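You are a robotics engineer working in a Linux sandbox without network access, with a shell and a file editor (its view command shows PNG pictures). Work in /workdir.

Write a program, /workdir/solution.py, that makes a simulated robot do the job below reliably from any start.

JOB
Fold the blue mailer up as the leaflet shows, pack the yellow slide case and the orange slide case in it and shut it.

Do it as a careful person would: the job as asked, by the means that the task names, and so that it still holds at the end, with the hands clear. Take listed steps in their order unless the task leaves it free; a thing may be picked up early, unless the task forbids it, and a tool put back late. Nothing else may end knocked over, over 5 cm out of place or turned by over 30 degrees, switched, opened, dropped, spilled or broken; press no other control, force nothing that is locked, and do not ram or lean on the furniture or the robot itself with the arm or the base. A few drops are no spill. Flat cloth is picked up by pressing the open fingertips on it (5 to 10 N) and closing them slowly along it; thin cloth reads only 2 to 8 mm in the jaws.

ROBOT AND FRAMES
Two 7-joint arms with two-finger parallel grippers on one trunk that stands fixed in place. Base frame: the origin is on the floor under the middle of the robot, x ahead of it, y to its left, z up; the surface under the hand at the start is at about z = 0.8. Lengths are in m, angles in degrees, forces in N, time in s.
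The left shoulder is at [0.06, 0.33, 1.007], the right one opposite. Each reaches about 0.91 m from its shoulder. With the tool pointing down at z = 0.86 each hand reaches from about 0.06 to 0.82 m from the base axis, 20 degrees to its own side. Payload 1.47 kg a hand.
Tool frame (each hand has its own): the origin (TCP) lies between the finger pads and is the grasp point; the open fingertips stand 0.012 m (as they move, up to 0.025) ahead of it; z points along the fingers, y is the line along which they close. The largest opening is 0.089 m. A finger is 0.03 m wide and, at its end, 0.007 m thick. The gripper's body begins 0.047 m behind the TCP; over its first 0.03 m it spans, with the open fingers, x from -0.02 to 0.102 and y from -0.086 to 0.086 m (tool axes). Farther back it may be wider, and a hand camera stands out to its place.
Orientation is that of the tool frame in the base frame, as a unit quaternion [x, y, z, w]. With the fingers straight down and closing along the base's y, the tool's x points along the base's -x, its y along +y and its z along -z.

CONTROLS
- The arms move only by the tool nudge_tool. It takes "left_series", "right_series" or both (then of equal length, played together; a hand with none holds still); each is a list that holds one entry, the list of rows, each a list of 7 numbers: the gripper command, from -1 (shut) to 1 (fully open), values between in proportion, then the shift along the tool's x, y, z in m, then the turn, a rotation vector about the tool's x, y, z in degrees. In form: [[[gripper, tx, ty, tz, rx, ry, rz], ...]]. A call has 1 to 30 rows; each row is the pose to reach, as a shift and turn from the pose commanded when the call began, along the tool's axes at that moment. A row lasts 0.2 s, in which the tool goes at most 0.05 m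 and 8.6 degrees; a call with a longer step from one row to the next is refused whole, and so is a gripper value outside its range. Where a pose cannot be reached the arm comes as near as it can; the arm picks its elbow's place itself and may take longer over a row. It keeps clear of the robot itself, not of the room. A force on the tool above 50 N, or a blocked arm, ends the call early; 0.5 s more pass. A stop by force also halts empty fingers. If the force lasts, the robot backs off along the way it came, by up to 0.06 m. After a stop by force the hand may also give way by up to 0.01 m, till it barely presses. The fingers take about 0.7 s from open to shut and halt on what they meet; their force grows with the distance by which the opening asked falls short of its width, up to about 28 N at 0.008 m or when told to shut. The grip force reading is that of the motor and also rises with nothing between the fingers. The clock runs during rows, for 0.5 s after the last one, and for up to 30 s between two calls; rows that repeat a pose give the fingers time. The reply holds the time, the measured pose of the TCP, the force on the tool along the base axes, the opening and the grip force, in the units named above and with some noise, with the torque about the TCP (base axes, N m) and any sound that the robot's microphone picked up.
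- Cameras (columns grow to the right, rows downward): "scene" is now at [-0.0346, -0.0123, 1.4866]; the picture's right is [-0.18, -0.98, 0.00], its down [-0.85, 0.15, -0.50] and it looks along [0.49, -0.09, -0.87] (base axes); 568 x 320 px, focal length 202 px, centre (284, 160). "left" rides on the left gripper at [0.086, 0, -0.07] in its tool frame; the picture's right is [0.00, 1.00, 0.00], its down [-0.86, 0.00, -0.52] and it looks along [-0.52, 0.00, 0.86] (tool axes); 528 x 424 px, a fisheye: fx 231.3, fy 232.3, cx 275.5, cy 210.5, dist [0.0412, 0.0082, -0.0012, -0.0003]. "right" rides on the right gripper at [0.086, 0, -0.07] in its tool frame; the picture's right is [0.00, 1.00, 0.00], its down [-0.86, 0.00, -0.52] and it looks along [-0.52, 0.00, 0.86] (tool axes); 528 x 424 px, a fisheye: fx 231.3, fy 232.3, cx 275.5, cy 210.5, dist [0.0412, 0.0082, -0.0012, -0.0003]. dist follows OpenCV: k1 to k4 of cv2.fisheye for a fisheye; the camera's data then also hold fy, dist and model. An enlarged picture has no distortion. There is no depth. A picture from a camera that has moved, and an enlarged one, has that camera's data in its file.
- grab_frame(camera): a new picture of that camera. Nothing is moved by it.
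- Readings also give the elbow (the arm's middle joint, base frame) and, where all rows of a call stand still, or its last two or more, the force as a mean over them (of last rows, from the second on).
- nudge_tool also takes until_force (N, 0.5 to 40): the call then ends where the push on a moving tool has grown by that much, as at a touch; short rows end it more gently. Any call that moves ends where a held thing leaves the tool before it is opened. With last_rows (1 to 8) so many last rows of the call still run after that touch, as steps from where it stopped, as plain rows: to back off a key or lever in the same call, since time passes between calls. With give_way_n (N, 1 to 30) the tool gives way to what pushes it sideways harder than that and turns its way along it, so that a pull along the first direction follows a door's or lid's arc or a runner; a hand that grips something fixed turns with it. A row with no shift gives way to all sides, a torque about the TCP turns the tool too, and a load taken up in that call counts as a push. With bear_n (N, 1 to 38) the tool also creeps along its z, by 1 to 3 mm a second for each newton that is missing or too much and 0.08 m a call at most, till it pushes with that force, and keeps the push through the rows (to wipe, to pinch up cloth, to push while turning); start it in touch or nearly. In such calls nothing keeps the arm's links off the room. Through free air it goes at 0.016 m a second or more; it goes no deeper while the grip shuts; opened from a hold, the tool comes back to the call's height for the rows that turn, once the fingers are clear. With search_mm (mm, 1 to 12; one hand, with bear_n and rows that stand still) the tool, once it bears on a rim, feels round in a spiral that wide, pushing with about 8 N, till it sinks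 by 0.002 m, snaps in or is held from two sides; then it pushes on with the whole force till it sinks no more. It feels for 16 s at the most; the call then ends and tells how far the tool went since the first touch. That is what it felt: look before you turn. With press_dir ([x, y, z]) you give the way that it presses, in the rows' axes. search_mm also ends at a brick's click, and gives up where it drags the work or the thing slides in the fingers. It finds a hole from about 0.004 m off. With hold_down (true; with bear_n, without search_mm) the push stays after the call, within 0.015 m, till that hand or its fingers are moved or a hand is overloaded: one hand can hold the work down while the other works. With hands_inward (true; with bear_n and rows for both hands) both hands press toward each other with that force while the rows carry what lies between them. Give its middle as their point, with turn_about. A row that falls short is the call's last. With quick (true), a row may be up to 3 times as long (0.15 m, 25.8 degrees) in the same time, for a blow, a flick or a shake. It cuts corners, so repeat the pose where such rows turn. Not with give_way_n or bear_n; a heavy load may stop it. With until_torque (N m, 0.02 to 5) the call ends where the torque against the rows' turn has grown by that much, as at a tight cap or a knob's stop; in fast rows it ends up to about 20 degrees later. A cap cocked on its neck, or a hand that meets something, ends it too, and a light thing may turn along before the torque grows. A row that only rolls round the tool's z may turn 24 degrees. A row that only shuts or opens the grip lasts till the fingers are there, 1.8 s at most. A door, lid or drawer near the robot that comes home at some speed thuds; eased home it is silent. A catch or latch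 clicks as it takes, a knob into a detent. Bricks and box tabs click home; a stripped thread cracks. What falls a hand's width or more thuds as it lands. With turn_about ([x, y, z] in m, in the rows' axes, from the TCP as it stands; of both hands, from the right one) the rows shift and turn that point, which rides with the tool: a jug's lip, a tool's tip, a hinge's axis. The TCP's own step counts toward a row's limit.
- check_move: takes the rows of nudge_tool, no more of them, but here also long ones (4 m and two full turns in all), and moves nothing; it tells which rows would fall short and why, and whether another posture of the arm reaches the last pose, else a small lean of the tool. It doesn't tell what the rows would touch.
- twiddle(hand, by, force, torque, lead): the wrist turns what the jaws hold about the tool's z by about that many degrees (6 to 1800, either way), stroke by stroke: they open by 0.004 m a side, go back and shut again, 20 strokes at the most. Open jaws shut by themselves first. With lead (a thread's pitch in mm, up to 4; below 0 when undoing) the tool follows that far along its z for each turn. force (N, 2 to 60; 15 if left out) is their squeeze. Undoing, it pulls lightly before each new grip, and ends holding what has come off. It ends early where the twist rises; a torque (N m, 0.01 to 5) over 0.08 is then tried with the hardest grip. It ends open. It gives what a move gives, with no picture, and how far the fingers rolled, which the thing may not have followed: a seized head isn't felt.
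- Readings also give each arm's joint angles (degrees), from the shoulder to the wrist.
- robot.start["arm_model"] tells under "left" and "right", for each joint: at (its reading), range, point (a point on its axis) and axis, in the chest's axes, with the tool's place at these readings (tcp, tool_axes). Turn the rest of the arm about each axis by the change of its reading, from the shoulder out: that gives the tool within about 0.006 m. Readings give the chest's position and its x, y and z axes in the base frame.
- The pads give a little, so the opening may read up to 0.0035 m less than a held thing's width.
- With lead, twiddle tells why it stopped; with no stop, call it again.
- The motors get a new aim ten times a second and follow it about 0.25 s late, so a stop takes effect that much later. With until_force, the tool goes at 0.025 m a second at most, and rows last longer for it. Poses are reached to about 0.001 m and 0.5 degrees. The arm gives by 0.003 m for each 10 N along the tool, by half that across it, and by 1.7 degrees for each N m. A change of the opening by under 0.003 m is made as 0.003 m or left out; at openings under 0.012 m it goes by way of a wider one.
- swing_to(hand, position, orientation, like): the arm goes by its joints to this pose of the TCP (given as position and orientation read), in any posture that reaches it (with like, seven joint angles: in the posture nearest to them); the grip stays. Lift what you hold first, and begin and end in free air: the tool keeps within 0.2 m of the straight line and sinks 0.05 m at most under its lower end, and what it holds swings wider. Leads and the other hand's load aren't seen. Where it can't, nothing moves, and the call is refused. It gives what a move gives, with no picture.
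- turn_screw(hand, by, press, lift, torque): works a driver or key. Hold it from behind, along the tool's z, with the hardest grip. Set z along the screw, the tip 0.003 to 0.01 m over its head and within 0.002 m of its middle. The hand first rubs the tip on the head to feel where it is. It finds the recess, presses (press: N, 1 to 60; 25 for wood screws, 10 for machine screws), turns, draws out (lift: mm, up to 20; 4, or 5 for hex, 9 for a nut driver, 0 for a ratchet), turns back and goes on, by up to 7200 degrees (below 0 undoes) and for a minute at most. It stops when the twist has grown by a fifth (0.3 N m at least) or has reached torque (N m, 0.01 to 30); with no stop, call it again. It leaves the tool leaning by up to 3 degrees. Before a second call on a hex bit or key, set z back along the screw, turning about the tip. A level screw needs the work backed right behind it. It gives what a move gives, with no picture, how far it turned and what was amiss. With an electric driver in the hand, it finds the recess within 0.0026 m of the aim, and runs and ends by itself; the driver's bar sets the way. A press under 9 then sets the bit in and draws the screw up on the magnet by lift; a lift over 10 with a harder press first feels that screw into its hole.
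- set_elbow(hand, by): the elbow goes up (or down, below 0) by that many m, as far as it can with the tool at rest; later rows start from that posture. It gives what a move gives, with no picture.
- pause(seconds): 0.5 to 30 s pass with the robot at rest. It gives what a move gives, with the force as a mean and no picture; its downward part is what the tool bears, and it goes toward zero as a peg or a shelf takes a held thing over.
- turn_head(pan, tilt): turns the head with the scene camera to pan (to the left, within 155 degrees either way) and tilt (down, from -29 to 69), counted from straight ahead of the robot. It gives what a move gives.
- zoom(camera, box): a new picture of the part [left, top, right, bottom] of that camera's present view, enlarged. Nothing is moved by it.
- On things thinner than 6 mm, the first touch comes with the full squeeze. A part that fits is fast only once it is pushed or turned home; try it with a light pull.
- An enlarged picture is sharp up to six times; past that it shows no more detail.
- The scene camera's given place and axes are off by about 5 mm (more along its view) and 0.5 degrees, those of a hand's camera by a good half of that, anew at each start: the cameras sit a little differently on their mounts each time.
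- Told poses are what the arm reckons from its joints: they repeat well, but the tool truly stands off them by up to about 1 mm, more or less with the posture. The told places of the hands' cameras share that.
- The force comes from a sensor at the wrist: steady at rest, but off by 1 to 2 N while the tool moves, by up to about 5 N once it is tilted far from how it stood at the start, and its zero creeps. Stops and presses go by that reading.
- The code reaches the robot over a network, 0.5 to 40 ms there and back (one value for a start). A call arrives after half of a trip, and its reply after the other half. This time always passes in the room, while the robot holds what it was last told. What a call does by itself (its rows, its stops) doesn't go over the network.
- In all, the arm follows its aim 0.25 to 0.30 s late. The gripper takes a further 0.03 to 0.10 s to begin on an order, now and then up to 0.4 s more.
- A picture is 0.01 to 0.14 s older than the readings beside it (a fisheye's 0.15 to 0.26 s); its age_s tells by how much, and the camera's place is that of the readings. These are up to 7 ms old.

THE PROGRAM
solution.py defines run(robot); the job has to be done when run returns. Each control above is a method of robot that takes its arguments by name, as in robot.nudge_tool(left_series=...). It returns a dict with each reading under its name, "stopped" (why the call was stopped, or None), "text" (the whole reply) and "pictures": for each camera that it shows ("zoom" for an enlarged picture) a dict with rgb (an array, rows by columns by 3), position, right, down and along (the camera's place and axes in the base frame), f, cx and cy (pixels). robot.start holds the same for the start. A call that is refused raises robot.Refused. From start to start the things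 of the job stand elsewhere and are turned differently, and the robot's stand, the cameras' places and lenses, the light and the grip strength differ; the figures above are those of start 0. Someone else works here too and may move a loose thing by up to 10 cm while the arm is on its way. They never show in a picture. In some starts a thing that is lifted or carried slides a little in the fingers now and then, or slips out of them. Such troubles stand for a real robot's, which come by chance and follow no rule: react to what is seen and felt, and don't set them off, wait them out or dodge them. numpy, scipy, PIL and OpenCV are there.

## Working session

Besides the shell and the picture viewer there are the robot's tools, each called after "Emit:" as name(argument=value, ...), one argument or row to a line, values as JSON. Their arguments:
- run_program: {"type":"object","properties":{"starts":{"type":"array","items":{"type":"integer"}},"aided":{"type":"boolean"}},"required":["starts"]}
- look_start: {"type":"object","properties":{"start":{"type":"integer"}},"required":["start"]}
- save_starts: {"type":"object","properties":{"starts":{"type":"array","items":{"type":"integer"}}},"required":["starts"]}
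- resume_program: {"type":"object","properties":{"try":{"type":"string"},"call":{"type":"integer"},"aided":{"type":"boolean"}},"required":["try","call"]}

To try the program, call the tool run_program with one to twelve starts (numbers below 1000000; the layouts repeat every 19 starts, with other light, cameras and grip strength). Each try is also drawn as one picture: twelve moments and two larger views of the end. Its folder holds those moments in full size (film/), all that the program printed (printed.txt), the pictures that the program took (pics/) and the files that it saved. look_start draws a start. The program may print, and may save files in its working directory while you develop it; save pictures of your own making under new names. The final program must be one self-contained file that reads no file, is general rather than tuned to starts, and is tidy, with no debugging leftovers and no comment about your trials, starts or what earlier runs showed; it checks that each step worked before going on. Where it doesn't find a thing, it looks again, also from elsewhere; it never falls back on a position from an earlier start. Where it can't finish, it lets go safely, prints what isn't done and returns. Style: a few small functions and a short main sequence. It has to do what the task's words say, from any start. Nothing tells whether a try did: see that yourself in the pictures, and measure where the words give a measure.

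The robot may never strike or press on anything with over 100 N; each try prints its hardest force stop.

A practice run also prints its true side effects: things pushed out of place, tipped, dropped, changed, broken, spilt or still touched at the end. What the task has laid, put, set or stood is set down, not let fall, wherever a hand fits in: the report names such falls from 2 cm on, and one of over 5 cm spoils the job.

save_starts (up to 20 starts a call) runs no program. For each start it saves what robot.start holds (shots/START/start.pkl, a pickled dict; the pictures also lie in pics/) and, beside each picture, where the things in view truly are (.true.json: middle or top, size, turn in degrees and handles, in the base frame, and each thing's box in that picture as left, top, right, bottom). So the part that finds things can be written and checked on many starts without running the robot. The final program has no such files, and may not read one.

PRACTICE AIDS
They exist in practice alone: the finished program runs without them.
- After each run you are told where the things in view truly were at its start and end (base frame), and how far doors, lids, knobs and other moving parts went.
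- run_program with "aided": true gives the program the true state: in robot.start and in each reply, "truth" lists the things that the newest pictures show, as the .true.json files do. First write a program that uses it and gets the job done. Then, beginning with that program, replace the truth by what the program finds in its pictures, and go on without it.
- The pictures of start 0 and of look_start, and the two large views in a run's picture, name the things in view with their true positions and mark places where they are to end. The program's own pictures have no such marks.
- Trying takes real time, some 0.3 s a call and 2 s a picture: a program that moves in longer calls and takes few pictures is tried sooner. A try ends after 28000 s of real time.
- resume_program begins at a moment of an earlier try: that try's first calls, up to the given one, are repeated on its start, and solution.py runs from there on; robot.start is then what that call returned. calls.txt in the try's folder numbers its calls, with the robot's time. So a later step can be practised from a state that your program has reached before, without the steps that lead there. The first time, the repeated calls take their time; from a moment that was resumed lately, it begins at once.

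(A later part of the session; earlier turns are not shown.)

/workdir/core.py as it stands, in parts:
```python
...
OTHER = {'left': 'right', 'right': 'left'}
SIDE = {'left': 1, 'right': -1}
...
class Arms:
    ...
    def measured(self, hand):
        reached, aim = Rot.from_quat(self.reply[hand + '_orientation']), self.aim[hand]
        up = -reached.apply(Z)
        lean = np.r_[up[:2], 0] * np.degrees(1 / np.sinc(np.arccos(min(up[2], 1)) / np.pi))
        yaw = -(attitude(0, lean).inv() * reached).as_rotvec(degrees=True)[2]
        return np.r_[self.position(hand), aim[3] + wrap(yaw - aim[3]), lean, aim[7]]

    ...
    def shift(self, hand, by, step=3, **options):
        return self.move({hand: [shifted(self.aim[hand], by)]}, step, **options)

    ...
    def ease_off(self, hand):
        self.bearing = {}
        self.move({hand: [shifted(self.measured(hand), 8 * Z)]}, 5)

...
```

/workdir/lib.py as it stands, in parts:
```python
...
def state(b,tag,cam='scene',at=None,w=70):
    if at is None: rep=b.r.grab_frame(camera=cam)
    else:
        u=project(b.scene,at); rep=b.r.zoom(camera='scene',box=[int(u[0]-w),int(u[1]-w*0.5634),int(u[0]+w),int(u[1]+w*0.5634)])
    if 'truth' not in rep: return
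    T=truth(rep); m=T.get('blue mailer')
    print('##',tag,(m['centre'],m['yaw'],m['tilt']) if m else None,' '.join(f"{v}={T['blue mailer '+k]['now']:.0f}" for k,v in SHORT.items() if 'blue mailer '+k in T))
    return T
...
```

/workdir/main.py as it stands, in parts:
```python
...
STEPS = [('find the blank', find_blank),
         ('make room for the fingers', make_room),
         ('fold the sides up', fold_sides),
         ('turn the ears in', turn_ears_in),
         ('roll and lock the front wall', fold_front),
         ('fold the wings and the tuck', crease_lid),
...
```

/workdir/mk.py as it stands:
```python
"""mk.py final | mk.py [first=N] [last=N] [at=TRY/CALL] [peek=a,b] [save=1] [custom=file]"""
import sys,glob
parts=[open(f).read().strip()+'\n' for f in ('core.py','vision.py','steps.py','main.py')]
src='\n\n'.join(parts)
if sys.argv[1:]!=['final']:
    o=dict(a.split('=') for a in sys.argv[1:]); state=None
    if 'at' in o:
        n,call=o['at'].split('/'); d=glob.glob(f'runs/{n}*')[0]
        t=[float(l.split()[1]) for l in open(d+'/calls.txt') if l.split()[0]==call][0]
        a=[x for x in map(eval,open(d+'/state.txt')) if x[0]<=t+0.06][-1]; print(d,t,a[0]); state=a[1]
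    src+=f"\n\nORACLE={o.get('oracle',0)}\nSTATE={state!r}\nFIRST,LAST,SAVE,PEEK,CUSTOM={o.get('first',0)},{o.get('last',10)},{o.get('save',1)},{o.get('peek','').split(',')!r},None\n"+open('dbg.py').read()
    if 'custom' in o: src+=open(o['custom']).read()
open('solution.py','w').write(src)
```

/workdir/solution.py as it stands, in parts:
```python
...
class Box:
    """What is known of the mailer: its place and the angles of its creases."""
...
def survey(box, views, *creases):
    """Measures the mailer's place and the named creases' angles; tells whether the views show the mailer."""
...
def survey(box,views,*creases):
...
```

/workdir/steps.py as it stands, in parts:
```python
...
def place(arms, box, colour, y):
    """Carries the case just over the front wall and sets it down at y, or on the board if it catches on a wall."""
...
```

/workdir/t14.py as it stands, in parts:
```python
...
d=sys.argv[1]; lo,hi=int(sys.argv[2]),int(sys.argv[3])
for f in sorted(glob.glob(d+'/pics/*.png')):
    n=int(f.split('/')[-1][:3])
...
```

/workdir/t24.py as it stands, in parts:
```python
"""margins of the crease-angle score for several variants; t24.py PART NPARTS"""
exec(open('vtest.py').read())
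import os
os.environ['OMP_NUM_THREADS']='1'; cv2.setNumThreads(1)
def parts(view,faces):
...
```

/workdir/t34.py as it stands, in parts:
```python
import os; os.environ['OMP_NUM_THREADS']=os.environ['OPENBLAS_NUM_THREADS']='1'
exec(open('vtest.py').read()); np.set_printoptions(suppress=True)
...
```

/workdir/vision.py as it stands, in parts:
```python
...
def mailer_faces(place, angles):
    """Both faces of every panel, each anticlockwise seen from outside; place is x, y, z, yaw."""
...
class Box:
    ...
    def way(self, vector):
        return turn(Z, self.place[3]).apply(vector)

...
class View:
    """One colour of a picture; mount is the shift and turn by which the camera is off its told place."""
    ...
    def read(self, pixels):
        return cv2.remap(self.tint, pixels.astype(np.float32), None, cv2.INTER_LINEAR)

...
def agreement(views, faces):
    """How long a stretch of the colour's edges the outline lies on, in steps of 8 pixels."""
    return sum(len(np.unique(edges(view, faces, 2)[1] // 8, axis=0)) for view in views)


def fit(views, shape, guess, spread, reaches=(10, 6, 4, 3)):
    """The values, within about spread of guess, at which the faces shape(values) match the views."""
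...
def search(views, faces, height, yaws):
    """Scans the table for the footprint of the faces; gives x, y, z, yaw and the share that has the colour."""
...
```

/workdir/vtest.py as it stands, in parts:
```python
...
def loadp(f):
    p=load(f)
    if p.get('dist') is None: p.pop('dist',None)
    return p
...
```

```bash
cd /workdir; cut -c1-170 runs/075_start266/log.txt | head -40; sed -n '/^CLEAR_OF_WALL/,$p' steps.py
```

```text
== unwrap 792.9 [ 38 -23 -46 156  37  53 -32] [ 25   4  26 116  -2  61  54]
{'left': array([366.7       , 233.6       , 886.9       , 178.51188159,
         1.05487604,  45.01465948,   0.        ,   0.        ]), 'right': array([ 363.        ,   46.4       ,  949.3       , -180.91671292,
          0.00091667,    0.11458419,    0.        ,    0.        ])}
== pack the orange slide case 792.9 [ 38 -23 -46 156  37  53 -32] [ 25   4  26 116  -2  61  54]
   sv1 t=798 [117, 90] [-4.9 -0.6 -0.7] WT=82/92 IW=97/87 BW=43/58  3.6s
   cs2 None
   cs3 [364.   24.9 845.2 179.4  -0.1  53.4] [35, 49] err [1.  0.9 0.2] -0.6 tilt 49
    826.7 slide r e=0.0,0.0,0.0 F=0.0,0.1,0.7 g=27.9/0 STOP stopped in row 23 (right hand): the force on the tool changed by as much as was asked; the commanded pose now 
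    828.6 slide r e=1.7,-0.7,0.0 F=0.3,-2.9,7.8 g=28.5/0 
    829.6 ease_off r e=-0.6,-0.2,-4.0 F=-0.2,0.0,0.2 g=27.9/0 
    833.1 travel r e=0.2,-0.1,-3.4 F=-0.2,-0.1,0.1 g=0.0/16 
   sv4 t=837 [120, 99] [-4.  -1.1 -0.7] WT=82/92 IW=97/87 BW=44/58  3.1s
   cs5 [360.   48.  825.5  -0.8   0.    0. ] [32, 48] err [ 0.   0.  -1.5] 0.2 tilt 0
== shut the lid 845.7 [ 38 -23 -46 156  37  53 -32] [ 19   6  34 120  -4  55  56]
   sv6 t=852 [117, 91] [-4.3  0.3 -0.7] WT=82/92 IW=97/87 BW=44/58  3.2s
    861.9 lower_lid r e=-0.4,-0.7,-0.1 F=0.0,0.1,0.0 g=40.5/0 l e=0.4,0.1,-0.2 F=-1.0,-2.5,3.3 g=54.9/0 
    868.1 lower_lid l e=0.0,-0.1,0.5 F=-1.1,-1.1,4.4 g=60.3/0 
    870.2 lower_lid r e=-0.7,-0.2,-0.3 F=-0.3,-0.3,0.2 g=40.5/0 
    874.6 lower_lid r e=-0.3,-0.6,-0.1 F=-0.7,-2.9,-0.1 g=40.5/0 
    876.7 lower_lid r e=-0.7,-0.8,-0.4 F=-0.5,-2.9,-1.1 g=40.5/0 l e=0.0,0.7,2.1 F=-1.7,1.4,7.0 g=57.3/2 
    877.4 settle l e=0.2,0.7,2.8 F=-2.1,1.9,8.3 g=57.6/2 
    880.5 lower_lid r e=-0.5,0.0,-0.3 F=-0.2,0.1,0.1 g=40.5/0 
    881.4 lower_lid l e=0.1,-0.5,0.1 F=-0.3,-1.5,1.8 g=53.7/0 
    893.9 lower_lid l e=-0.4,0.5,-1.1 F=-0.3,-1.1,0.6 g=53.1/0 
   sv7 t=903 [86, 86] [-4.5  0.1  0.2] WT=82/92 IW=97/87 LID=98/94 NS=96/89  4.5s
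== withdraw 903.3 [ 25 -30 -16 154   4  53   9] [ 11  -4  36 124   3  60  46]
    909.0 withdraw l e=-0.2,0.1,-1.1 F=-0.5,-1.1,0.7 g=61.2/0 r e=0.0,0.0,-0.1 F=0.1,0.0,0.2 g=8.1/0 
    911.0 withdraw l e=0.4,0.0,-0.6 F=-0.5,-1.2,0.9 g=61.2/0 r e=0.5,0.0,0.0 F=0.3,0.0,-0.1 g=8.1/0 
all done 911.0
CLEAR_OF_WALL = -160  # From this y on, a finger fits between a case and the front wall.


def grasp_pose(case, height, gap):
    """The right hand across the case, with the tips of the shut grip at height over its middle."""
    yaw, lean = wrap(case[3], 180) - 180, np.r_[case[4:], 0]
    return np.r_[pose(case[:3] - height * attitude(yaw, lean).apply(Z), yaw, lean, CASE[1])[:7], gap]


def fit_case(views, guess):
    """The case's pose near guess, flat, propped or steep, or None if the last view does not bear it out."""
    def fitted(start, reaches, tilt=10):
        return fit(views, case_faces, start, np.array([10, 10, 8, 8, tilt, tilt]), reaches)
    x, y, z, yaw, *_ = fitted(np.r_[guess, 0, 0], (14, 8, 5, 3))
    flat = fitted(np.r_[x, y, z, yaw, 0, 0], (5, 4, 3), 0)
    leans = [turn(Z, yaw + side).apply(X)[:2] for side in range(0, 360, 90)]
    propped = [fitted(np.r_[x, y, guess[2], yaw, 20 * lean], (5, 4, 3)) for lean in leans]
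    steep = [fitted(np.r_[guess[:3] + 20 * Z, yaw, 50 * lean], (20, 12, 6, 3)) for lean in leans[1::2]]
    case = max(flat, *propped, *steep, key=lambda case: agreement(views, case_faces(case)) - np.hypot(*case[4:]) / 2)
    return case if agreement(views[-1:], case_faces(case)) > 30 else None


def find_case(arms, box, colour, watch):
    """Looks for a slide case from above watch, then from other places, and measures it from two sides."""
    for attempt, (x, y) in enumerate(((0, watch), (0, -150), (-40, -380), (60, -280), (-60, -200), (0, -50))):
        travel(arms, box, {'right': box.pose((x, y, 170), -180, gap=72)})
        views = look(arms, colour, ['right'])
        spot, share = search(views, case_faces(np.zeros(6)), box.place[2] + 14, range(0, 180, 6))
        if share > 0.45:
            guess, aside = spot - (0, 0, 7, 0), attempt % 3 * 25 * (Z - X)
            travel(arms, box, {'right': shifted(grasp_pose(np.r_[guess, 0, 0], 70, 72), aside)})
            case = fit_case(views + look(arms, colour, ['right']), guess)
            if case is not None:
                return case
    raise Unfinished(f'the {colour} slide case is not to be found')


def holds_case(arms):
    return abs(arms.gap('right') - CASE[1]) < 6 and arms.reply['right_grip_force'] > 8


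def held_at(arms, colour):
    """The middle of the case that is held level; the hand's own place if the case is hard to make out."""
    hand, views = arms.aim['right'], look(arms, colour, ['right'])
    spot, share = search(views, case_faces(np.zeros(6)), hand[2] - 15, hand[3:4])
    case = fit(views, case_faces, np.r_[spot - (0, 0, 6, 0), 0, 0], np.array([10, 10, 6, 4, 0, 0]), (20, 12, 6, 4))
    return case[:3] if share > 0.45 else hand[:3]


def open_grip(arms, gap):
    arms.move({'right': [np.r_[arms.aim['right'][:7], gap]]}, rest=3)


def pick(arms, box, colour, case, gap):
    """Feels what the case lies on, lifts it by the upper half of its sides, and puts it back if it is held askew."""
    arms.move({'right': [grasp_pose(case, 45, gap), grasp_pose(case, 16, gap)]}, 15)
    arms.move({'right': [grasp_pose(case, -25, gap)]}, 3, until_force=4)
    felt = arms.position('right')[2] - tip_length(gap) + CASE[2] / 2
    if felt < case[2] + 12:
        case = np.r_[case[:2], min(case[2], felt), case[3:]]
        arms.move({'right': [grasp_pose(case, -1, gap)]}, 5)
        arms.move({'right': [grasp_pose(case, -1, 47)]}, rest=3)
    if holds_case(arms):
        level = np.r_[case[:2], box.place[2] + 75, case[3], 0, 0]
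        arms.move({'right': [grasp_pose(case, 15, 47), grasp_pose(level, -1, 47)]}, 12)
    if holds_case(arms):
        if np.linalg.norm(held_at(arms, colour)[:2] - case[:2]) < 25:
            return True
        arms.move({'right': [grasp_pose(case, 15, 47)]}, 12)
        arms.move({'right': [grasp_pose(case, -1, 47)]}, 5, until_force=8)
    open_grip(arms, gap)
    return False


def place(arms, box, colour, y):
    """Carries the case just over the front wall and sets it down at y, or on the board if it catches on a wall."""
    def at(x, y, z):
        return np.r_[box.pose((x, y, z), -180, gap=CASE[1])[:7], 47]
    arms.move({'right': [at(0, CLEAR_OF_WALL, 74)]}, 25)
    if not holds_case(arms):
        return
    x = -np.clip(box.local(held_at(arms, colour))[0], -55, 55)
    arms.move({'right': [at(x, CLEAR_OF_WALL, 74), at(x, -24, 74)]}, 25)
    if holds_case(arms):
        arms.move({'right': [at(x, -20, 35), at(x, y, 25)] * (y > 0) + [at(x, y, 9.5)]}, 5, until_force=8)
    if holds_case(arms) and arms.position('right')[2] > at(x, y, 38)[2]:
        arms.move({'right': [at(x, -24, 74), at(x, CLEAR_OF_WALL, 74)]}, 25)
        arms.move({'right': [at(x, CLEAR_OF_WALL, 5)]}, 5, until_force=8)
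    open_grip(arms, 60)
    arms.shift('right', 25 * Z, 10)


def slide(arms, box, case, by):
    """Presses the fingertips on the case and draws it along; one that leans comes down flat."""
    travel(arms, box, {'right': pose(np.r_[case[:2], box.place[2] + 80], box.place[3] - 270, 0 * Z, 28)})
    arms.shift('right', -87 * Z, until_force=3)
    arms.shift('right', box.way(by), bear_n=6)
    arms.ease_off('right')


def lies_packed(box, case, y):
    """Whether the case lies at y on the mailer's base, clear of where the wings, the tuck and the lid go."""
    corners = box.local(np.vstack(case_faces(case))) - (0, y, 0)
    return (abs(corners) < (63, 36, 42)).all()


def pack(arms, box, colour, y):
    """Picks and places the case till it is seen to lie at y; where the fingers have no room, it is slid instead."""
    watch, missed = -250, np.inf
    for gap in (72, 72, 72) + (61, 72) * 3:
        inspect(arms, box, 'right', 0, {}, 180)
        case = find_case(arms, box, colour, watch)
        if lies_packed(box, case, y):
            return
        spot, steep = box.local(case[:3]) * (1, 1, 0), np.hypot(*case[4:]) > 40
        off, stuck, missed = abs(spot).max(), np.linalg.norm(spot - missed) < 8, np.inf
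        if off < 72 and (steep or np.linalg.norm(spot - y * Y) > 4):
            slide(arms, box, case, y * Y - spot)
        elif off >= 72 and (steep or stuck or off < 145):
            slide(arms, box, case, min(-15, CLEAR_OF_WALL - spot[1]) * Y)
        elif pick(arms, box, colour, case, 61 if off < 72 else gap):
            place(arms, box, colour, y)
        else:
            missed = spot
        watch = -80 if box.local(arms.position('right'))[1] > -72 else -250
    raise Unfinished(f'the {colour} slide case does not lie flat in the mailer')


def withdraw(arms, box):
    """Sets down a case that is still held, and takes the hands clear."""
    if holds_case(arms):
        arms.shift('right', Z * (box.place[2] - arms.aim['right'][2]), 5, until_force=6)
    arms.move({hand: [np.r_[arms.measured(hand)[:7], arms.gap(hand) + 8]] for hand in OTHER}, rest=2)
    arms.move({hand: [shifted(arms.aim[hand], (0, 0, 40)), shifted(arms.aim[hand], (0, 50 * SIDE[hand], 90))]
               for hand in OTHER}, 20)
```

```bash
cd /workdir; grep -E "slide|ease_off|tips" runs/074_start78/log.txt | cut -c1-90 | sed -n 1,10p; python - <<'E'
s=open('steps.py').read()
s=s.replace('''    arms.shift('right', box.way(by), bear_n=6)
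    arms.ease_off('right')
''','''    arms.shift('right', box.way(by), bear_n=6)
    arms.shift('right', 15 * Z, 5, rest=1)
    arms.aim['right'] = arms.measured('right')
''')
open('steps.py','w').write(s)
E
cat > exp.py <<'E'

def unwrap(arms,box):
    for h in OTHER:
        arms.aim[h][3]=180*SIDE[h]; arms.aim[h]=arms.measured(h)
    arms.aim['right'][7]=47
    box.place[1]=46.4
CUSTOM=[('unwrap',unwrap),('place',lambda arms,box:place(arms,box,'orange',-24))]+STEPS[8:]+[('withdraw',withdraw)]
E
python mk.py at=072_start266/419 custom=exp.py
```

```text
    686.8 slide r e=0.0,0.0,0.0 F=0.2,0.0,0.3 g=39.6/0 STOP stopped in row 23 (right hand)
    691.1 slide r e=0.3,1.6,-0.2 F=0.7,2.1,5.3 g=40.0/1 
tips z 18.325052398721482
    692.1 ease_off r e=-1.0,-1.0,-5.2 F=0.1,0.0,0.0 g=39.6/0 
    736.3 slide r e=0.0,0.0,0.0 F=-0.1,0.1,0.5 g=39.6/0 STOP stopped in row 23 (right hand
    741.1 slide r e=-0.1,1.8,0.0 F=-0.6,2.2,5.2 g=39.6/1 
tips z 18.42505239872139
    742.1 ease_off r e=-0.6,-0.4,-4.8 F=0.0,0.0,-0.1 g=39.6/0 
    786.6 slide r e=0.0,0.0,0.0 F=-0.2,-0.2,0.6 g=40.0/0 STOP stopped in row 23 (right han
    788.8 slide r e=0.6,2.2,-0.1 F=-0.5,2.2,5.5 g=40.0/1 
runs/072_start266 783.6 0
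```

Emit:
resume_program(
  try="072_start266",
  call=419,
  aided=true,
)

```text
start 266: the program ran to its end; ended at 940 s after 92 calls; force stops 0; side effects: none; picture: runs/076_start266/film.png
truly, at the start (base frame, m): blue mailer middle [0.33, 0.018, 0.816], turned 0.0 degrees; yellow slide case middle [0.262, -0.24, 0.824], turned 0.0 degrees; blue mailer inside top [0.33, 0.02, 0.818], turned 0.0 degrees; orange slide case middle [0.396, -0.299, 0.823], turned 24.0 degrees; blue mailer right side middle [0.429, 0.018, 0.816], turned to -0.0 degrees (shut 90.0, open 0.0); blue mailer right back ear middle [0.429, 0.117, 0.816], turned to 0.0 degrees (shut 90.0, open 0.0); mailer leaflet middle [0.58, 0.045, 0.933], turned -90.0 degrees; blue mailer back wall middle [0.33, 0.118, 0.816], turned to -0.0 degrees (shut 90.0, open 0.0); packing board middle [0.33, 0.045, 0.807], turned -90.0 degrees; blue mailer right front ear middle [0.429, -0.083, 0.816], turned to -0.0 degrees (shut 90.0, open 0.0); blue mailer front wall middle [0.33, -0.081, 0.816], turned to -0.0 degrees (shut 90.0, open 0.0); blue mailer left side middle [0.231, 0.018, 0.816], turned to -0.0 degrees (shut 90.0, open 0.0); blue mailer right lid wing middle [0.419, 0.215, 0.816], turned to 0.0 degrees (shut 90.0, open 0.0); blue mailer wall top middle [0.33, -0.107, 0.816], turned to 0.0 degrees (shut 90.0, open 0.0); blue mailer lid middle [0.33, 0.212, 0.816], turned to 0.0 degrees (shut 90.0, open 0.0); blue mailer left back ear middle [0.231, 0.117, 0.816], turned to 0.0 degrees (shut 90.0, open 0.0)
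truly, at the end (base frame, m): blue mailer middle [0.364, 0.063, 0.816], turned -1.0 degrees; yellow slide case middle [0.365, 0.09, 0.827], turned -2.0 degrees; blue mailer inside top [0.364, 0.065, 0.818], turned -1.0 degrees; orange slide case middle [0.361, 0.035, 0.836], turned -2.0 degrees; blue mailer wall top middle [0.364, -0.011, 0.861], turned to 91.7 degrees (shut 90.0, open 0.0); blue mailer front wall middle [0.364, -0.014, 0.839], turned to 89.4 degrees (shut 90.0, open 0.0); blue mailer inner wall middle [0.364, -0.007, 0.839], turned to 87.4 degrees (shut 90.0, open 0.0); blue mailer lid flap middle [0.364, -0.002, 0.839], turned to 85.4 degrees (shut 90.0, open 0.0); blue mailer left front ear middle [0.315, -0.01, 0.839], turned to 89.6 degrees (shut 90.0, open 0.0); blue mailer right front ear middle [0.412, -0.011, 0.839], turned to 89.6 degrees (shut 90.0, open 0.0); blue mailer lid middle [0.365, 0.07, 0.859], turned to 94.2 degrees (shut 90.0, open 0.0); blue mailer back wall middle [0.365, 0.141, 0.839], turned to 87.4 degrees (shut 90.0, open 0.0); blue mailer left back ear middle [0.314, 0.137, 0.839], turned to 89.4 degrees (shut 90.0, open 0.0); blue mailer right back ear middle [0.417, 0.136, 0.839], turned to 89.4 degrees (shut 90.0, open 0.0); blue mailer left lid wing middle [0.296, 0.068, 0.843], turned to 101.8 degrees (shut 90.0, open 0.0); blue mailer right lid wing middle [0.433, 0.067, 0.843], turned to 101.6 degrees (shut 90.0, open 0.0)
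truly, parts that move: blue mailer right side turns from 90 (shut) to 0 (open) degrees: -0 at the start, -0 to 143.3 on the way, 89.4 at the end; blue mailer right back ear turns from 90 (shut) to 0 (open) degrees: 0 at the start, -20.5 to 148 on the way, 89.4 at the end; blue mailer back wall turns from 90 (shut) to 0 (open) degrees: -0 at the start, -0.1 to 90.6 on the way, 87.4 at the end; blue mailer right front ear turns from 90 (shut) to 0 (open) degrees: -0 at the start, -20.5 to 148 on the way, 89.6 at the end; blue mailer front wall turns from 90 (shut) to 0 (open) degrees: -0 at the start, -0 to 90.8 on the way, 89.4 at the end; blue mailer left side turns from 90 (shut) to 0 (open) degrees: -0 at the start, -0 to 144.5 on the way, 89.4 at the end; blue mailer right lid wing turns from 90 (shut) to 0 (open) degrees: 0 at the start, 0 to 172 on the way, 101.6 at the end; blue mailer wall top turns from 90 (shut) to 0 (open) degrees: 0 at the start, 0 to 98.5 on the way, 91.7 at the end
all done 940.4
```

```bash
cd /workdir; cut -c1-130 runs/076_start266/log.txt | sed -n '/== place/,/== shut/p'; python recon.py runs/072_start266 347,350 "{**LOCKED,'near back ear':85,'far back ear':85,'back wall':43,'lid':5,'near wing':100,'far wing':100,'tuck':45}" | tail -2
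cat > exp.py <<'E'

def unwrap(arms,box):
    for h in OTHER:
        arms.aim[h][3]=180*SIDE[h]; arms.aim[h]=arms.measured(h)
CUSTOM=[('unwrap',unwrap)]+STEPS[7:]+[('withdraw',withdraw)]
E
python mk.py at=072_start266/321 custom=exp.py
```

```text
== place 783.6 [ 38 -23 -46 156  37  53 -32] [ 20 -12  19 139   5  52  37]
    784.5 place r e=0.5,-0.7,0.1 F=-0.1,-0.1,-0.9 g=55.2/20 
    786.7 place r e=-0.1,-0.6,-0.6 F=-0.2,0.0,-1.1 g=55.2/19 
    788.4 place r e=0.0,0.0,0.0 F=0.1,0.2,0.0 g=55.2/19 STOP stopped in row 6 (right hand): the force on the tool changed by as mu
    790.3 place r e=-0.2,-0.1,-0.0 F=0.1,0.2,-0.7 g=55.2/19 
    794.0 place r e=0.0,0.0,0.0 F=-0.4,-0.5,1.4 g=54.9/20 STOP stopped in row 14 (right hand): the force on the tool changed by as
    795.5 open_grip r e=-0.3,-0.5,-0.1 F=-0.2,0.1,0.0 g=60.3/0 
    796.7 place r e=0.1,-0.2,0.3 F=0.0,0.0,0.0 g=60.3/0 
== pack the orange slide case 796.7 [ 38 -23 -46 156  37  53 -32] [ 18 -11  18 146   5  45  32]
   sv1 t=802 [97, 94] [-4.6 -1.2 -0.7] WT=82/92 IW=97/87 BW=43/58  3.5s
   MOVED [-2. 20.  0. -0.]
   cs2 [ 362.9 -112.5  824.    -0.5    0.9   -4.5] [35, 48] err [-0.1  0.5 -0. ] -0.5 tilt 0
    814.5 pick r e=-0.7,-0.4,0.1 F=-0.1,0.2,0.2 g=72.0/0 
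    817.2 pick r e=0.0,0.0,0.0 F=-0.6,0.4,1.0 g=72.0/1 STOP stopped in row 11 (right hand): the force on the tool changed by as mu
    818.1 pick r e=0.0,-0.1,0.7 F=-0.1,0.2,0.2 g=72.0/0 
    819.7 pick r e=0.1,-0.1,0.7 F=0.0,0.2,0.0 g=55.5/19 
    821.6 pick r e=-0.4,-0.3,0.4 F=-0.1,0.2,-0.5 g=55.5/20 
    823.3 place r e=-0.5,-0.1,-0.3 F=-0.2,0.2,-0.5 g=55.5/20 
    825.4 place r e=-0.9,-0.3,-0.4 F=0.0,0.0,-0.5 g=55.5/20 
    828.1 place r e=0.0,0.0,0.0 F=-0.2,0.1,-0.4 g=55.2/19 STOP stopped in row 11 (right hand): the force on the tool changed by as
    829.7 open_grip r e=-1.1,-0.5,0.5 F=-0.1,0.1,0.2 g=60.3/0 
    830.8 place r e=-0.8,-0.2,0.3 F=0.1,-0.2,0.5 g=60.3/0 
   sv3 t=837 [116, 101] [-3.7 -0.8 -0.6] WT=82/92 IW=97/87 BW=43/57  3.2s
   cs4 [361.7  34.4 833.5  -2.    0.7 -17.5] [34, 47] err [-0.3  1.4 -2.5] 0.0 tilt 21
    854.6 slide r e=0.0,0.0,0.0 F=0.2,-0.1,0.3 g=28.5/0 STOP stopped in row 17 (right hand): the force on the tool changed by as m
    855.8 slide r e=1.5,0.4,-0.7 F=-0.2,-3.4,7.4 g=28.5/0 
    857.3 slide r e=-0.5,0.1,-4.5 F=0.2,-0.1,0.1 g=28.5/0 
   sv5 t=864 [124, 97] [-3.4 -1.4 -0.5] WT=82/92 IW=97/87 BW=43/57  3.6s
   cs6 [358.9  39.3 829.   -2.3   0.    0. ] [35, 42] err [-2.1  0.3 -7. ] -0.3 tilt 20
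== shut the lid 873.5 [ 38 -23 -46 156  37  53 -32] [ 22   5  30 121  -3  55  54]
347 True [359.6  13.2 814.5  -1.3]
350 True [357.3  13.  814.5  -1.8]
runs/072_start266 636.2 0
```

Emit:
resume_program(
  try="072_start266",
  call=321,
  aided=true,
)

```text
start 266: the program ran to its end; ended at 896 s after 154 calls; force stops 0; side effects: none; picture: runs/077_start266/film.png
truly, at the start (base frame, m): blue mailer middle [0.33, 0.018, 0.816], turned 0.0 degrees; yellow slide case middle [0.262, -0.24, 0.824], turned 0.0 degrees; blue mailer inside top [0.33, 0.02, 0.818], turned 0.0 degrees; orange slide case middle [0.396, -0.299, 0.823], turned 24.0 degrees; blue mailer right side middle [0.429, 0.018, 0.816], turned to -0.0 degrees (shut 90.0, open 0.0); blue mailer right back ear middle [0.429, 0.117, 0.816], turned to 0.0 degrees (shut 90.0, open 0.0); mailer leaflet middle [0.58, 0.045, 0.933], turned -90.0 degrees; blue mailer back wall middle [0.33, 0.118, 0.816], turned to -0.0 degrees (shut 90.0, open 0.0); packing board middle [0.33, 0.045, 0.807], turned -90.0 degrees; blue mailer right front ear middle [0.429, -0.083, 0.816], turned to -0.0 degrees (shut 90.0, open 0.0); blue mailer front wall middle [0.33, -0.081, 0.816], turned to -0.0 degrees (shut 90.0, open 0.0); blue mailer left side middle [0.231, 0.018, 0.816], turned to -0.0 degrees (shut 90.0, open 0.0); blue mailer right lid wing middle [0.419, 0.215, 0.816], turned to 0.0 degrees (shut 90.0, open 0.0); blue mailer wall top middle [0.33, -0.107, 0.816], turned to 0.0 degrees (shut 90.0, open 0.0); blue mailer lid middle [0.33, 0.212, 0.816], turned to 0.0 degrees (shut 90.0, open 0.0); blue mailer left back ear middle [0.231, 0.117, 0.816], turned to 0.0 degrees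 (shut 90.0, open 0.0)
truly, at the end (base frame, m): blue mailer middle [0.359, 0.006, 0.816], turned -1.0 degrees; yellow slide case middle [0.359, 0.051, 0.827], turned -1.0 degrees; blue mailer inside top [0.359, 0.008, 0.818], turned -1.0 degrees; orange slide case middle [0.356, -0.015, 0.827], turned -1.0 degrees; blue mailer wall top middle [0.358, -0.067, 0.862], turned to 84.0 degrees (shut 90.0, open 0.0); blue mailer lid flap middle [0.358, -0.059, 0.842], turned to 86.4 degrees (shut 90.0, open 0.0); blue mailer front wall middle [0.358, -0.07, 0.839], turned to 89.4 degrees (shut 90.0, open 0.0); blue mailer inner wall middle [0.358, -0.063, 0.84], turned to 95.1 degrees (shut 90.0, open 0.0); blue mailer left front ear middle [0.31, -0.066, 0.839], turned to 89.6 degrees (shut 90.0, open 0.0); blue mailer right front ear middle [0.406, -0.068, 0.839], turned to 89.6 degrees (shut 90.0, open 0.0); blue mailer lid middle [0.359, 0.014, 0.861], turned to 93.1 degrees (shut 90.0, open 0.0); blue mailer back wall middle [0.36, 0.084, 0.839], turned to 87.3 degrees (shut 90.0, open 0.0); blue mailer left back ear middle [0.309, 0.081, 0.839], turned to 89.5 degrees (shut 90.0, open 0.0); blue mailer right back ear middle [0.411, 0.079, 0.839], turned to 89.5 degrees (shut 90.0, open 0.0); blue mailer left lid wing middle [0.291, 0.012, 0.844], turned to 101.9 degrees (shut 90.0, open 0.0); blue mailer right lid wing middle [0.428, 0.01, 0.844], turned to 101.7 degrees (shut 90.0, open 0.0)
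truly, parts that move: blue mailer right side turns from 90 (shut) to 0 (open) degrees: -0 at the start, -0 to 143.3 on the way, 89.2 at the end; blue mailer right back ear turns from 90 (shut) to 0 (open) degrees: 0 at the start, -20.5 to 148 on the way, 89.5 at the end; blue mailer back wall turns from 90 (shut) to 0 (open) degrees: -0 at the start, -0.1 to 90.5 on the way, 87.3 at the end; blue mailer right front ear turns from 90 (shut) to 0 (open) degrees: -0 at the start, -20.5 to 148 on the way, 89.6 at the end; blue mailer front wall turns from 90 (shut) to 0 (open) degrees: -0 at the start, -0 to 90.7 on the way, 89.4 at the end; blue mailer left side turns from 90 (shut) to 0 (open) degrees: -0 at the start, -0 to 144.5 on the way, 89.2 at the end; blue mailer right lid wing turns from 90 (shut) to 0 (open) degrees: 0 at the start, 0 to 172 on the way, 101.7 at the end; blue mailer wall top turns from 90 (shut) to 0 (open) degrees: 0 at the start, 0 to 98.5 on the way, 84 at the end
all done 895.8
```

```bash
cd /workdir; cut -c1-120 runs/077_start266/log.txt | sed -n '/== pack the yellow/,/== shut/p'
```

```text
== pack the yellow slide case 636.2 [ 38 -23 -46 156  36  53 -32] [ 16 -17  19 142   7  53  32]
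   sv1 t=642 [139, 108] [-3.5 -0.3 -1.2]   3.3s
   cs2 [ 360.2 -109.6  822.8   -1.6    0.     0. ] [34, 45] err [ 0.2 -0.6 -1.2] 0.4 tilt 0
    661.9 slide r e=0.0,0.0,0.0 F=-0.2,-0.2,0.2 g=28.5/0 STOP stopped in row 23 (right hand): the force on the tool chan
    665.1 slide r e=1.3,1.7,-0.1 F=-0.6,2.7,7.3 g=28.8/1 
    666.6 slide r e=-0.5,-0.2,-3.4 F=-0.2,0.1,-0.3 g=28.5/0 
   sv3 t=674 [143, 113] [-3.4  0.7 -1. ]   3.1s
   cs4 [ 358.6 -145.   821.2   -0.8    0.     0. ] [38, 47] err [-1.4  1.  -2.8] 1.2 tilt 0
    685.1 pick r e=-0.0,-0.2,-0.8 F=-0.3,-0.3,-0.2 g=71.7/0 
    687.8 pick r e=0.0,0.0,0.0 F=-0.7,0.3,1.2 g=71.7/0 STOP stopped in row 11 (right hand): the force on the tool change
    688.8 pick r e=0.1,-0.1,0.0 F=-0.3,-0.1,0.1 g=71.7/0 
    690.5 pick r e=0.1,-0.1,0.0 F=-0.2,-0.2,0.1 g=54.9/20 
    692.5 pick r e=-0.5,-0.4,0.6 F=-0.3,-0.2,-0.5 g=54.9/20 
    693.4 place r e=-0.4,0.2,0.1 F=-0.1,-0.3,-0.6 g=54.9/19 
    695.5 place r e=0.0,0.6,0.2 F=-0.2,-0.4,-0.7 g=54.9/20 
    701.1 place r e=0.2,0.3,2.9 F=-1.7,-1.5,4.8 g=54.9/20 
    703.0 open_grip r e=0.1,0.2,2.9 F=-0.3,-0.1,0.0 g=60.3/0 
    704.2 place r e=-0.3,-0.2,0.3 F=-0.4,-0.3,-0.3 g=60.3/0 
   sv5 t=709 [142, 106] [-3.2 -0.  -0.8]   3.8s
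   cs6 [357.5  50.1 825.4  -0.9   0.    0. ] [31, 45] err [-0.5  0.1 -1.6] 0.1 tilt 0
== pack the orange slide case 719.0 [ 38 -23 -46 156  37  53 -32] [ 20   7  33 119  -4  55  56]
   sv7 t=725 [144, 109] [-3.4 -0.1 -0.9]   3.6s
   cs8 [ 395.4 -306.2  819.4   21.9   -4.7    3.9] [38, 48] err [-0.6 -1.2 -1.6] -0.1 tilt 16
    737.5 pick r e=-0.2,-0.2,-0.6 F=-0.1,0.0,0.1 g=72.3/0 
    739.9 pick r e=0.0,0.0,0.0 F=-0.9,-0.7,1.4 g=72.3/1 STOP stopped in row 9 (right hand): the force on the tool change
    740.6 pick r e=-0.2,0.8,0.1 F=0.1,-0.2,0.3 g=72.3/0 
    746.8 pick r e=1.7,0.4,3.2 F=-0.2,-0.4,5.6 g=50.1/5 
    748.8 open_grip r e=1.8,0.4,3.1 F=0.1,-0.2,0.2 g=72.0/0 
   sv9 t=755 [142, 110] [-3.3 -0.1 -0.9]   2.5s
   cs10 [ 399.2 -310.2  820.7   20.8   -0.7  -10.3] [41, 54] err [-0.8 -0.2  0.7] -0.2 tilt 15
    775.3 slide r e=0.0,0.0,0.0 F=-0.2,-0.3,0.5 g=27.6/0 STOP stopped in row 23 (right hand): the force on the tool chan
    776.8 slide r e=-0.2,0.4,-3.4 F=-1.1,0.5,5.5 g=27.6/0 
    778.4 slide r e=-0.2,0.5,-5.0 F=0.1,0.1,-0.1 g=27.6/0 
   sv11 t=786 [139, 108] [-3.4 -0.1 -0.9]   3.0s
   cs12 [ 400.4 -326.2  820.4   20.4   -0.7  -12.4] [44, 53] err [-0.6 -0.2  2.4] 0.4 tilt 12
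    797.8 pick r e=-0.4,-0.6,-0.1 F=0.3,0.0,-0.4 g=71.7/0 
    800.9 pick r e=0.0,0.0,0.0 F=-0.6,0.2,1.9 g=72.0/0 STOP stopped in row 13 (right hand): the force on the tool change
    802.1 pick r e=0.2,-0.2,-0.1 F=0.1,0.4,-0.3 g=71.7/0 
    803.9 pick r e=-0.2,-0.1,-0.3 F=0.3,0.1,0.0 g=55.2/20 
    805.8 pick r e=0.3,-0.1,-0.1 F=0.1,-0.1,-0.9 g=55.2/20 
    808.1 place r e=-0.0,0.1,0.5 F=0.2,0.0,-0.7 g=55.2/19 
    810.2 place r e=0.1,-0.1,0.9 F=0.0,0.2,-0.7 g=55.2/20 
    813.4 place r e=0.9,0.5,3.4 F=-0.9,-1.0,4.7 g=55.2/20 
    815.3 open_grip r e=0.9,0.5,3.4 F=0.0,-0.1,0.1 g=60.3/0 
    816.5 place r e=0.3,-0.2,0.3 F=0.1,0.2,0.1 g=60.3/0 
   sv13 t=822 [145, 110] [-3.4  0.2 -0.8]   2.3s
   cs14 [356.7 -15.1 825.6  -0.8   0.    0. ] [36, 44] err [-0.3 -0.1 -1.4] 0.2 tilt 0
== shut the lid 829.3 [ 38 -23 -46 156  37  53 -32] [ 20  -4  26 130   2  53  45]
```

```bash
cd /workdir; cat t24.py | head -40; cat > t35.py <<'E'
import os; os.environ['OMP_NUM_THREADS']=os.environ['OPENBLAS_NUM_THREADS']='1'
exec(open('vtest.py').read()); np.set_printoptions(suppress=True); cv2.setNumThreads(1)
new=outline; ns={}; exec(open('old/src072/core.py').read()+open('old/src072/vision.py').read(),ns); old=ns['outline']
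for d in sorted(glob.glob('runs/06[78]*')+glob.glob('runs/072*'))[int(sys.argv[1])::4]:
    fs=[f for f in sorted(glob.glob(d+'/pics/*.png')) if not f.split('/')[-1].startswith('000')][:9]
    cam=lambda f:f.split('_')[-1][:-4]; row=[]
    mount={c:np.zeros(6) for c in ('left','right','scene')}
    V=[View(loadp(f),'blue',mount[cam(f)],np.ones(3)) for f in fs]
    place,share=search(V[:3],mailer_faces(np.zeros(4),{}),815,range(-30,31,3)); V=V[:2]+V[3:]
    for outline in (old,new):
        def shape(v):
            mount['left'][:],mount['right'][:]=v[4:10],v[10:]; return mailer_faces(v[:4],{})
        spread=np.r_[10,10,10,3,np.tile(np.repeat((3,0.3),3),2)]
        v=fit(V,shape,np.r_[place,np.zeros(12)],spread,(20,12,6,3)); n=min(agreement([w],shape(v)) for w in V[2:]); z=v[2]
        v[2]=814.5; spread[2]=0; v[4:]=0
        v=fit(V,shape,v,spread,(14,8,4,3)); row.append((n,z,v))
    print(d[5:],row[0][0],row[1][0],'z',round(row[0][1],1),round(row[1][1],1),'dplace',(row[1][2]-row[0][2])[[0,1,3]].round(1),'dmount',abs(row[1][2]-row[0][2])[4:].max().round(1),flush=True)
E
(timeout 500 python t35.py 0 > /tmp/a.txt & timeout 500 python t35.py 1 > /tmp/b.txt; wait); cat /tmp/a.txt /tmp/b.txt
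```

```text
"""margins of the crease-angle score for several variants; t24.py PART NPARTS"""
exec(open('vtest.py').read())
import os
os.environ['OMP_NUM_THREADS']='1'; cv2.setNumThreads(1)
def parts(view,faces):
    blends,pixels,inward=outline(view,faces)
    if not len(pixels): return np.zeros(5)
    _,p,n=edges(view,faces,2); cells=lambda q:len(np.unique(q//8,axis=0))
    if len(p): i,o=(view.read((p+k*n)[None])[0] for k in (1.5,-1.5)); o2=view.read((p-2.5*n)[None])[0]
    else: i=o=o2=np.zeros(0)
    ins=view.read((pixels[:,None]+np.array([0,2,4])[:,None]*inward[:,None])).max(1)
    return np.array([cells(p),cells(p[o<i/2]),cells(p[o<0.25]),cells(p[np.minimum(o,o2)<0.25]),cells(pixels[ins<0.2])])
items=[]
for f in sorted(glob.glob('runs/0[346]*/sv*.pkl')):
    if f[5:8] in ('032','033','036','037'): continue
    items.append(f)
part,n=map(int,sys.argv[1:3]); R=[]
def curves(tag,V,place,angles,creases,expected):
    names=[k for k,a in angles.items() if abs(a)>5]
    v=fit(V,lambda v:mailer_faces(v,angles),place,np.array([2,2,0,.5]),(4,3))
    for c in creases:
        A=np.arange(-18,121,3)
        C=np.array([sum(parts(w,mailer_faces(v,{**expected,**{k:angles[k] for k in creases},c:a})) for w in V)/len(V) for a in A])
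        R.append((tag,c,angles[c],expected[c],A,C))
for f in items[part::n]:
    d=pickle.load(open(f,'rb'))
    if not d['creases'] or d['place'] is None or any(c not in d['angles'] for c in d['creases']): continue
    try: cast=[runcast(f.rsplit('/',1)[0])]
    except Exception: cast=[np.ones(3)]
    V=[View(p,'blue',m,cast[0]) for p,m in d['views']]
    place=np.r_[d['place'][:2],d['before'][0][2],d['place'][3]]
    curves(f[5:-4],V,place,{**d['before'][1],**d['angles']},d['creases'],d['before'][1])
if part==0:
    d='runs/067_start210'; S=eval(open(d+'/state.txt').read())[1]
    for pics,a in ((('074','078'),84),(('106','109'),90),(('120','123'),92)):
        V=[View(loadp(f'{d}/pics/{n}_left.png'),'blue',np.array(S['mount']['left']),np.array(S['cast']['left'])) for n in pics]
        curves('210/'+pics[0],V,np.array([322.8,116,814.5,-2.2]),{'near side':a},['near side'],{'near side':87})
pickle.dump(R,open(f't24_{part}.pkl','wb'))
067_start209 88 82 z 814.7 814.8 dplace [-0.  -0.1  0. ] dmount 0.1
067_start215 82 79 z 812.6 812.6 dplace [ 0.  -0.1  0. ] dmount 0.1
067_start222 86 85 z 812.5 812.5 dplace [ 0.  -0.1  0. ] dmount 0.2
068_start210 91 85 z 813.9 814.1 dplace [ 0. -0.  0.] dmount 0.2
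068_start236 89 86 z 814.1 814.2 dplace [ 0.  -0.1  0. ] dmount 0.1
068_start244 87 82 z 813.7 813.7 dplace [-0.  -0.1 -0. ] dmount 0.1
072_start261 85 84 z 813.9 814.0 dplace [ 0.  -0.1  0. ] dmount 0.1
072_start266 64 59 z 813.5 813.5 dplace [-0.  -0.1 -0. ] dmount 0.2
072_start272 91 86 z 813.5 813.6 dplace [-0. -0.  0.] dmount 0.1
067_start210 96 86 z 813.9 814.0 dplace [-0. -0. -0.] dmount 0.2
067_start216 96 88 z 812.0 812.1 dplace [ 0. -0.  0.] dmount 0.1
067_start223 94 86 z 812.6 812.6 dplace [ 0.  -0.1  0. ] dmount 0.1
068_start229 91 86 z 811.5 811.6 dplace [ 0.  -0.1  0. ] dmount 0.3
068_start238 92 84 z 810.3 810.2 dplace [ 0.  -0.1  0. ] dmount 0.2
068_start247 91 83 z 815.6 815.7 dplace [ 0.  -0.1  0. ] dmount 0.1
072_start262 91 88 z 811.7 811.8 dplace [ 0. -0.  0.] dmount 0.3
072_start267 87 81 z 816.7 816.8 dplace [-0.  -0.1 -0. ] dmount 0.2
072_start274 85 83 z 815.0 815.1 dplace [ 0.  -0.1  0. ] dmount 0.1
```

```bash
cd /workdir; cat > t36.py <<'E'
import os; os.environ['OMP_NUM_THREADS']=os.environ['OPENBLAS_NUM_THREADS']='1'
exec(open('vtest.py').read()); np.set_printoptions(suppress=True)
d='runs/067_start210'; S=eval(open(d+'/state.txt').read())[1]
for pics in (('074','078'),('106','109'),('120','123')):
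  for splay in (-15,0):
    V=[View(loadp(f'{d}/pics/{n}_left.png'),'blue',np.array(S['mount']['left']),np.array(S['cast']['left'])) for n in pics]
    box=Box(); box.place=np.array([322.8,116,814.5,-2.2]); box.angles.update({'near side':87,'near back ear':splay,'near front ear':splay})
    print(pics,splay,survey(box,V,'near side'),round(box.angles['near side']),box.place.round(1))
E
python t36.py; python mk.py final; awk 'length>120' solution.py; python -m pyflakes solution.py 2>/dev/null; python -c "import ast;ast.parse(open('solution.py').read())"; cp solution.py old/final_078.py; diff old/final_072.py solution.py | grep -c '^[<>]'; wc -l solution.py; python -c "print([(s,s%19) for s in range(280,320)])"
```

```text
('074', '078') -15 True 86 [322.6 115.9 814.5  -2.1]
('074', '078') 0 True 85 [322.5 115.8 814.5  -2.1]
('106', '109') -15 True 91 [322.7 116.  814.5  -2.3]
('106', '109') 0 True 91 [322.7 116.1 814.5  -2.3]
('120', '123') -15 True 93 [323.  116.  814.5  -2.5]
('120', '123') 0 True 93 [323.  115.8 814.5  -2.5]
93
979 solution.py
[(280, 14), (281, 15), (282, 16), (283, 17), (284, 18), (285, 0), (286, 1), (287, 2), (288, 3), (289, 4), (290, 5), (291, 6), (292, 7), (293, 8), (294, 9), (295, 10), (296, 11), (297, 12), (298, 13), (299, 14), (300, 15), (301, 16), (302, 17), (303, 18), (304, 0), (305, 1), (306, 2), (307, 3), (308, 4), (309, 5), (310, 6), (311, 7), (312, 8), (313, 9), (314, 10), (315, 11), (316, 12), (317, 13), (318, 14), (319, 15)]
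```

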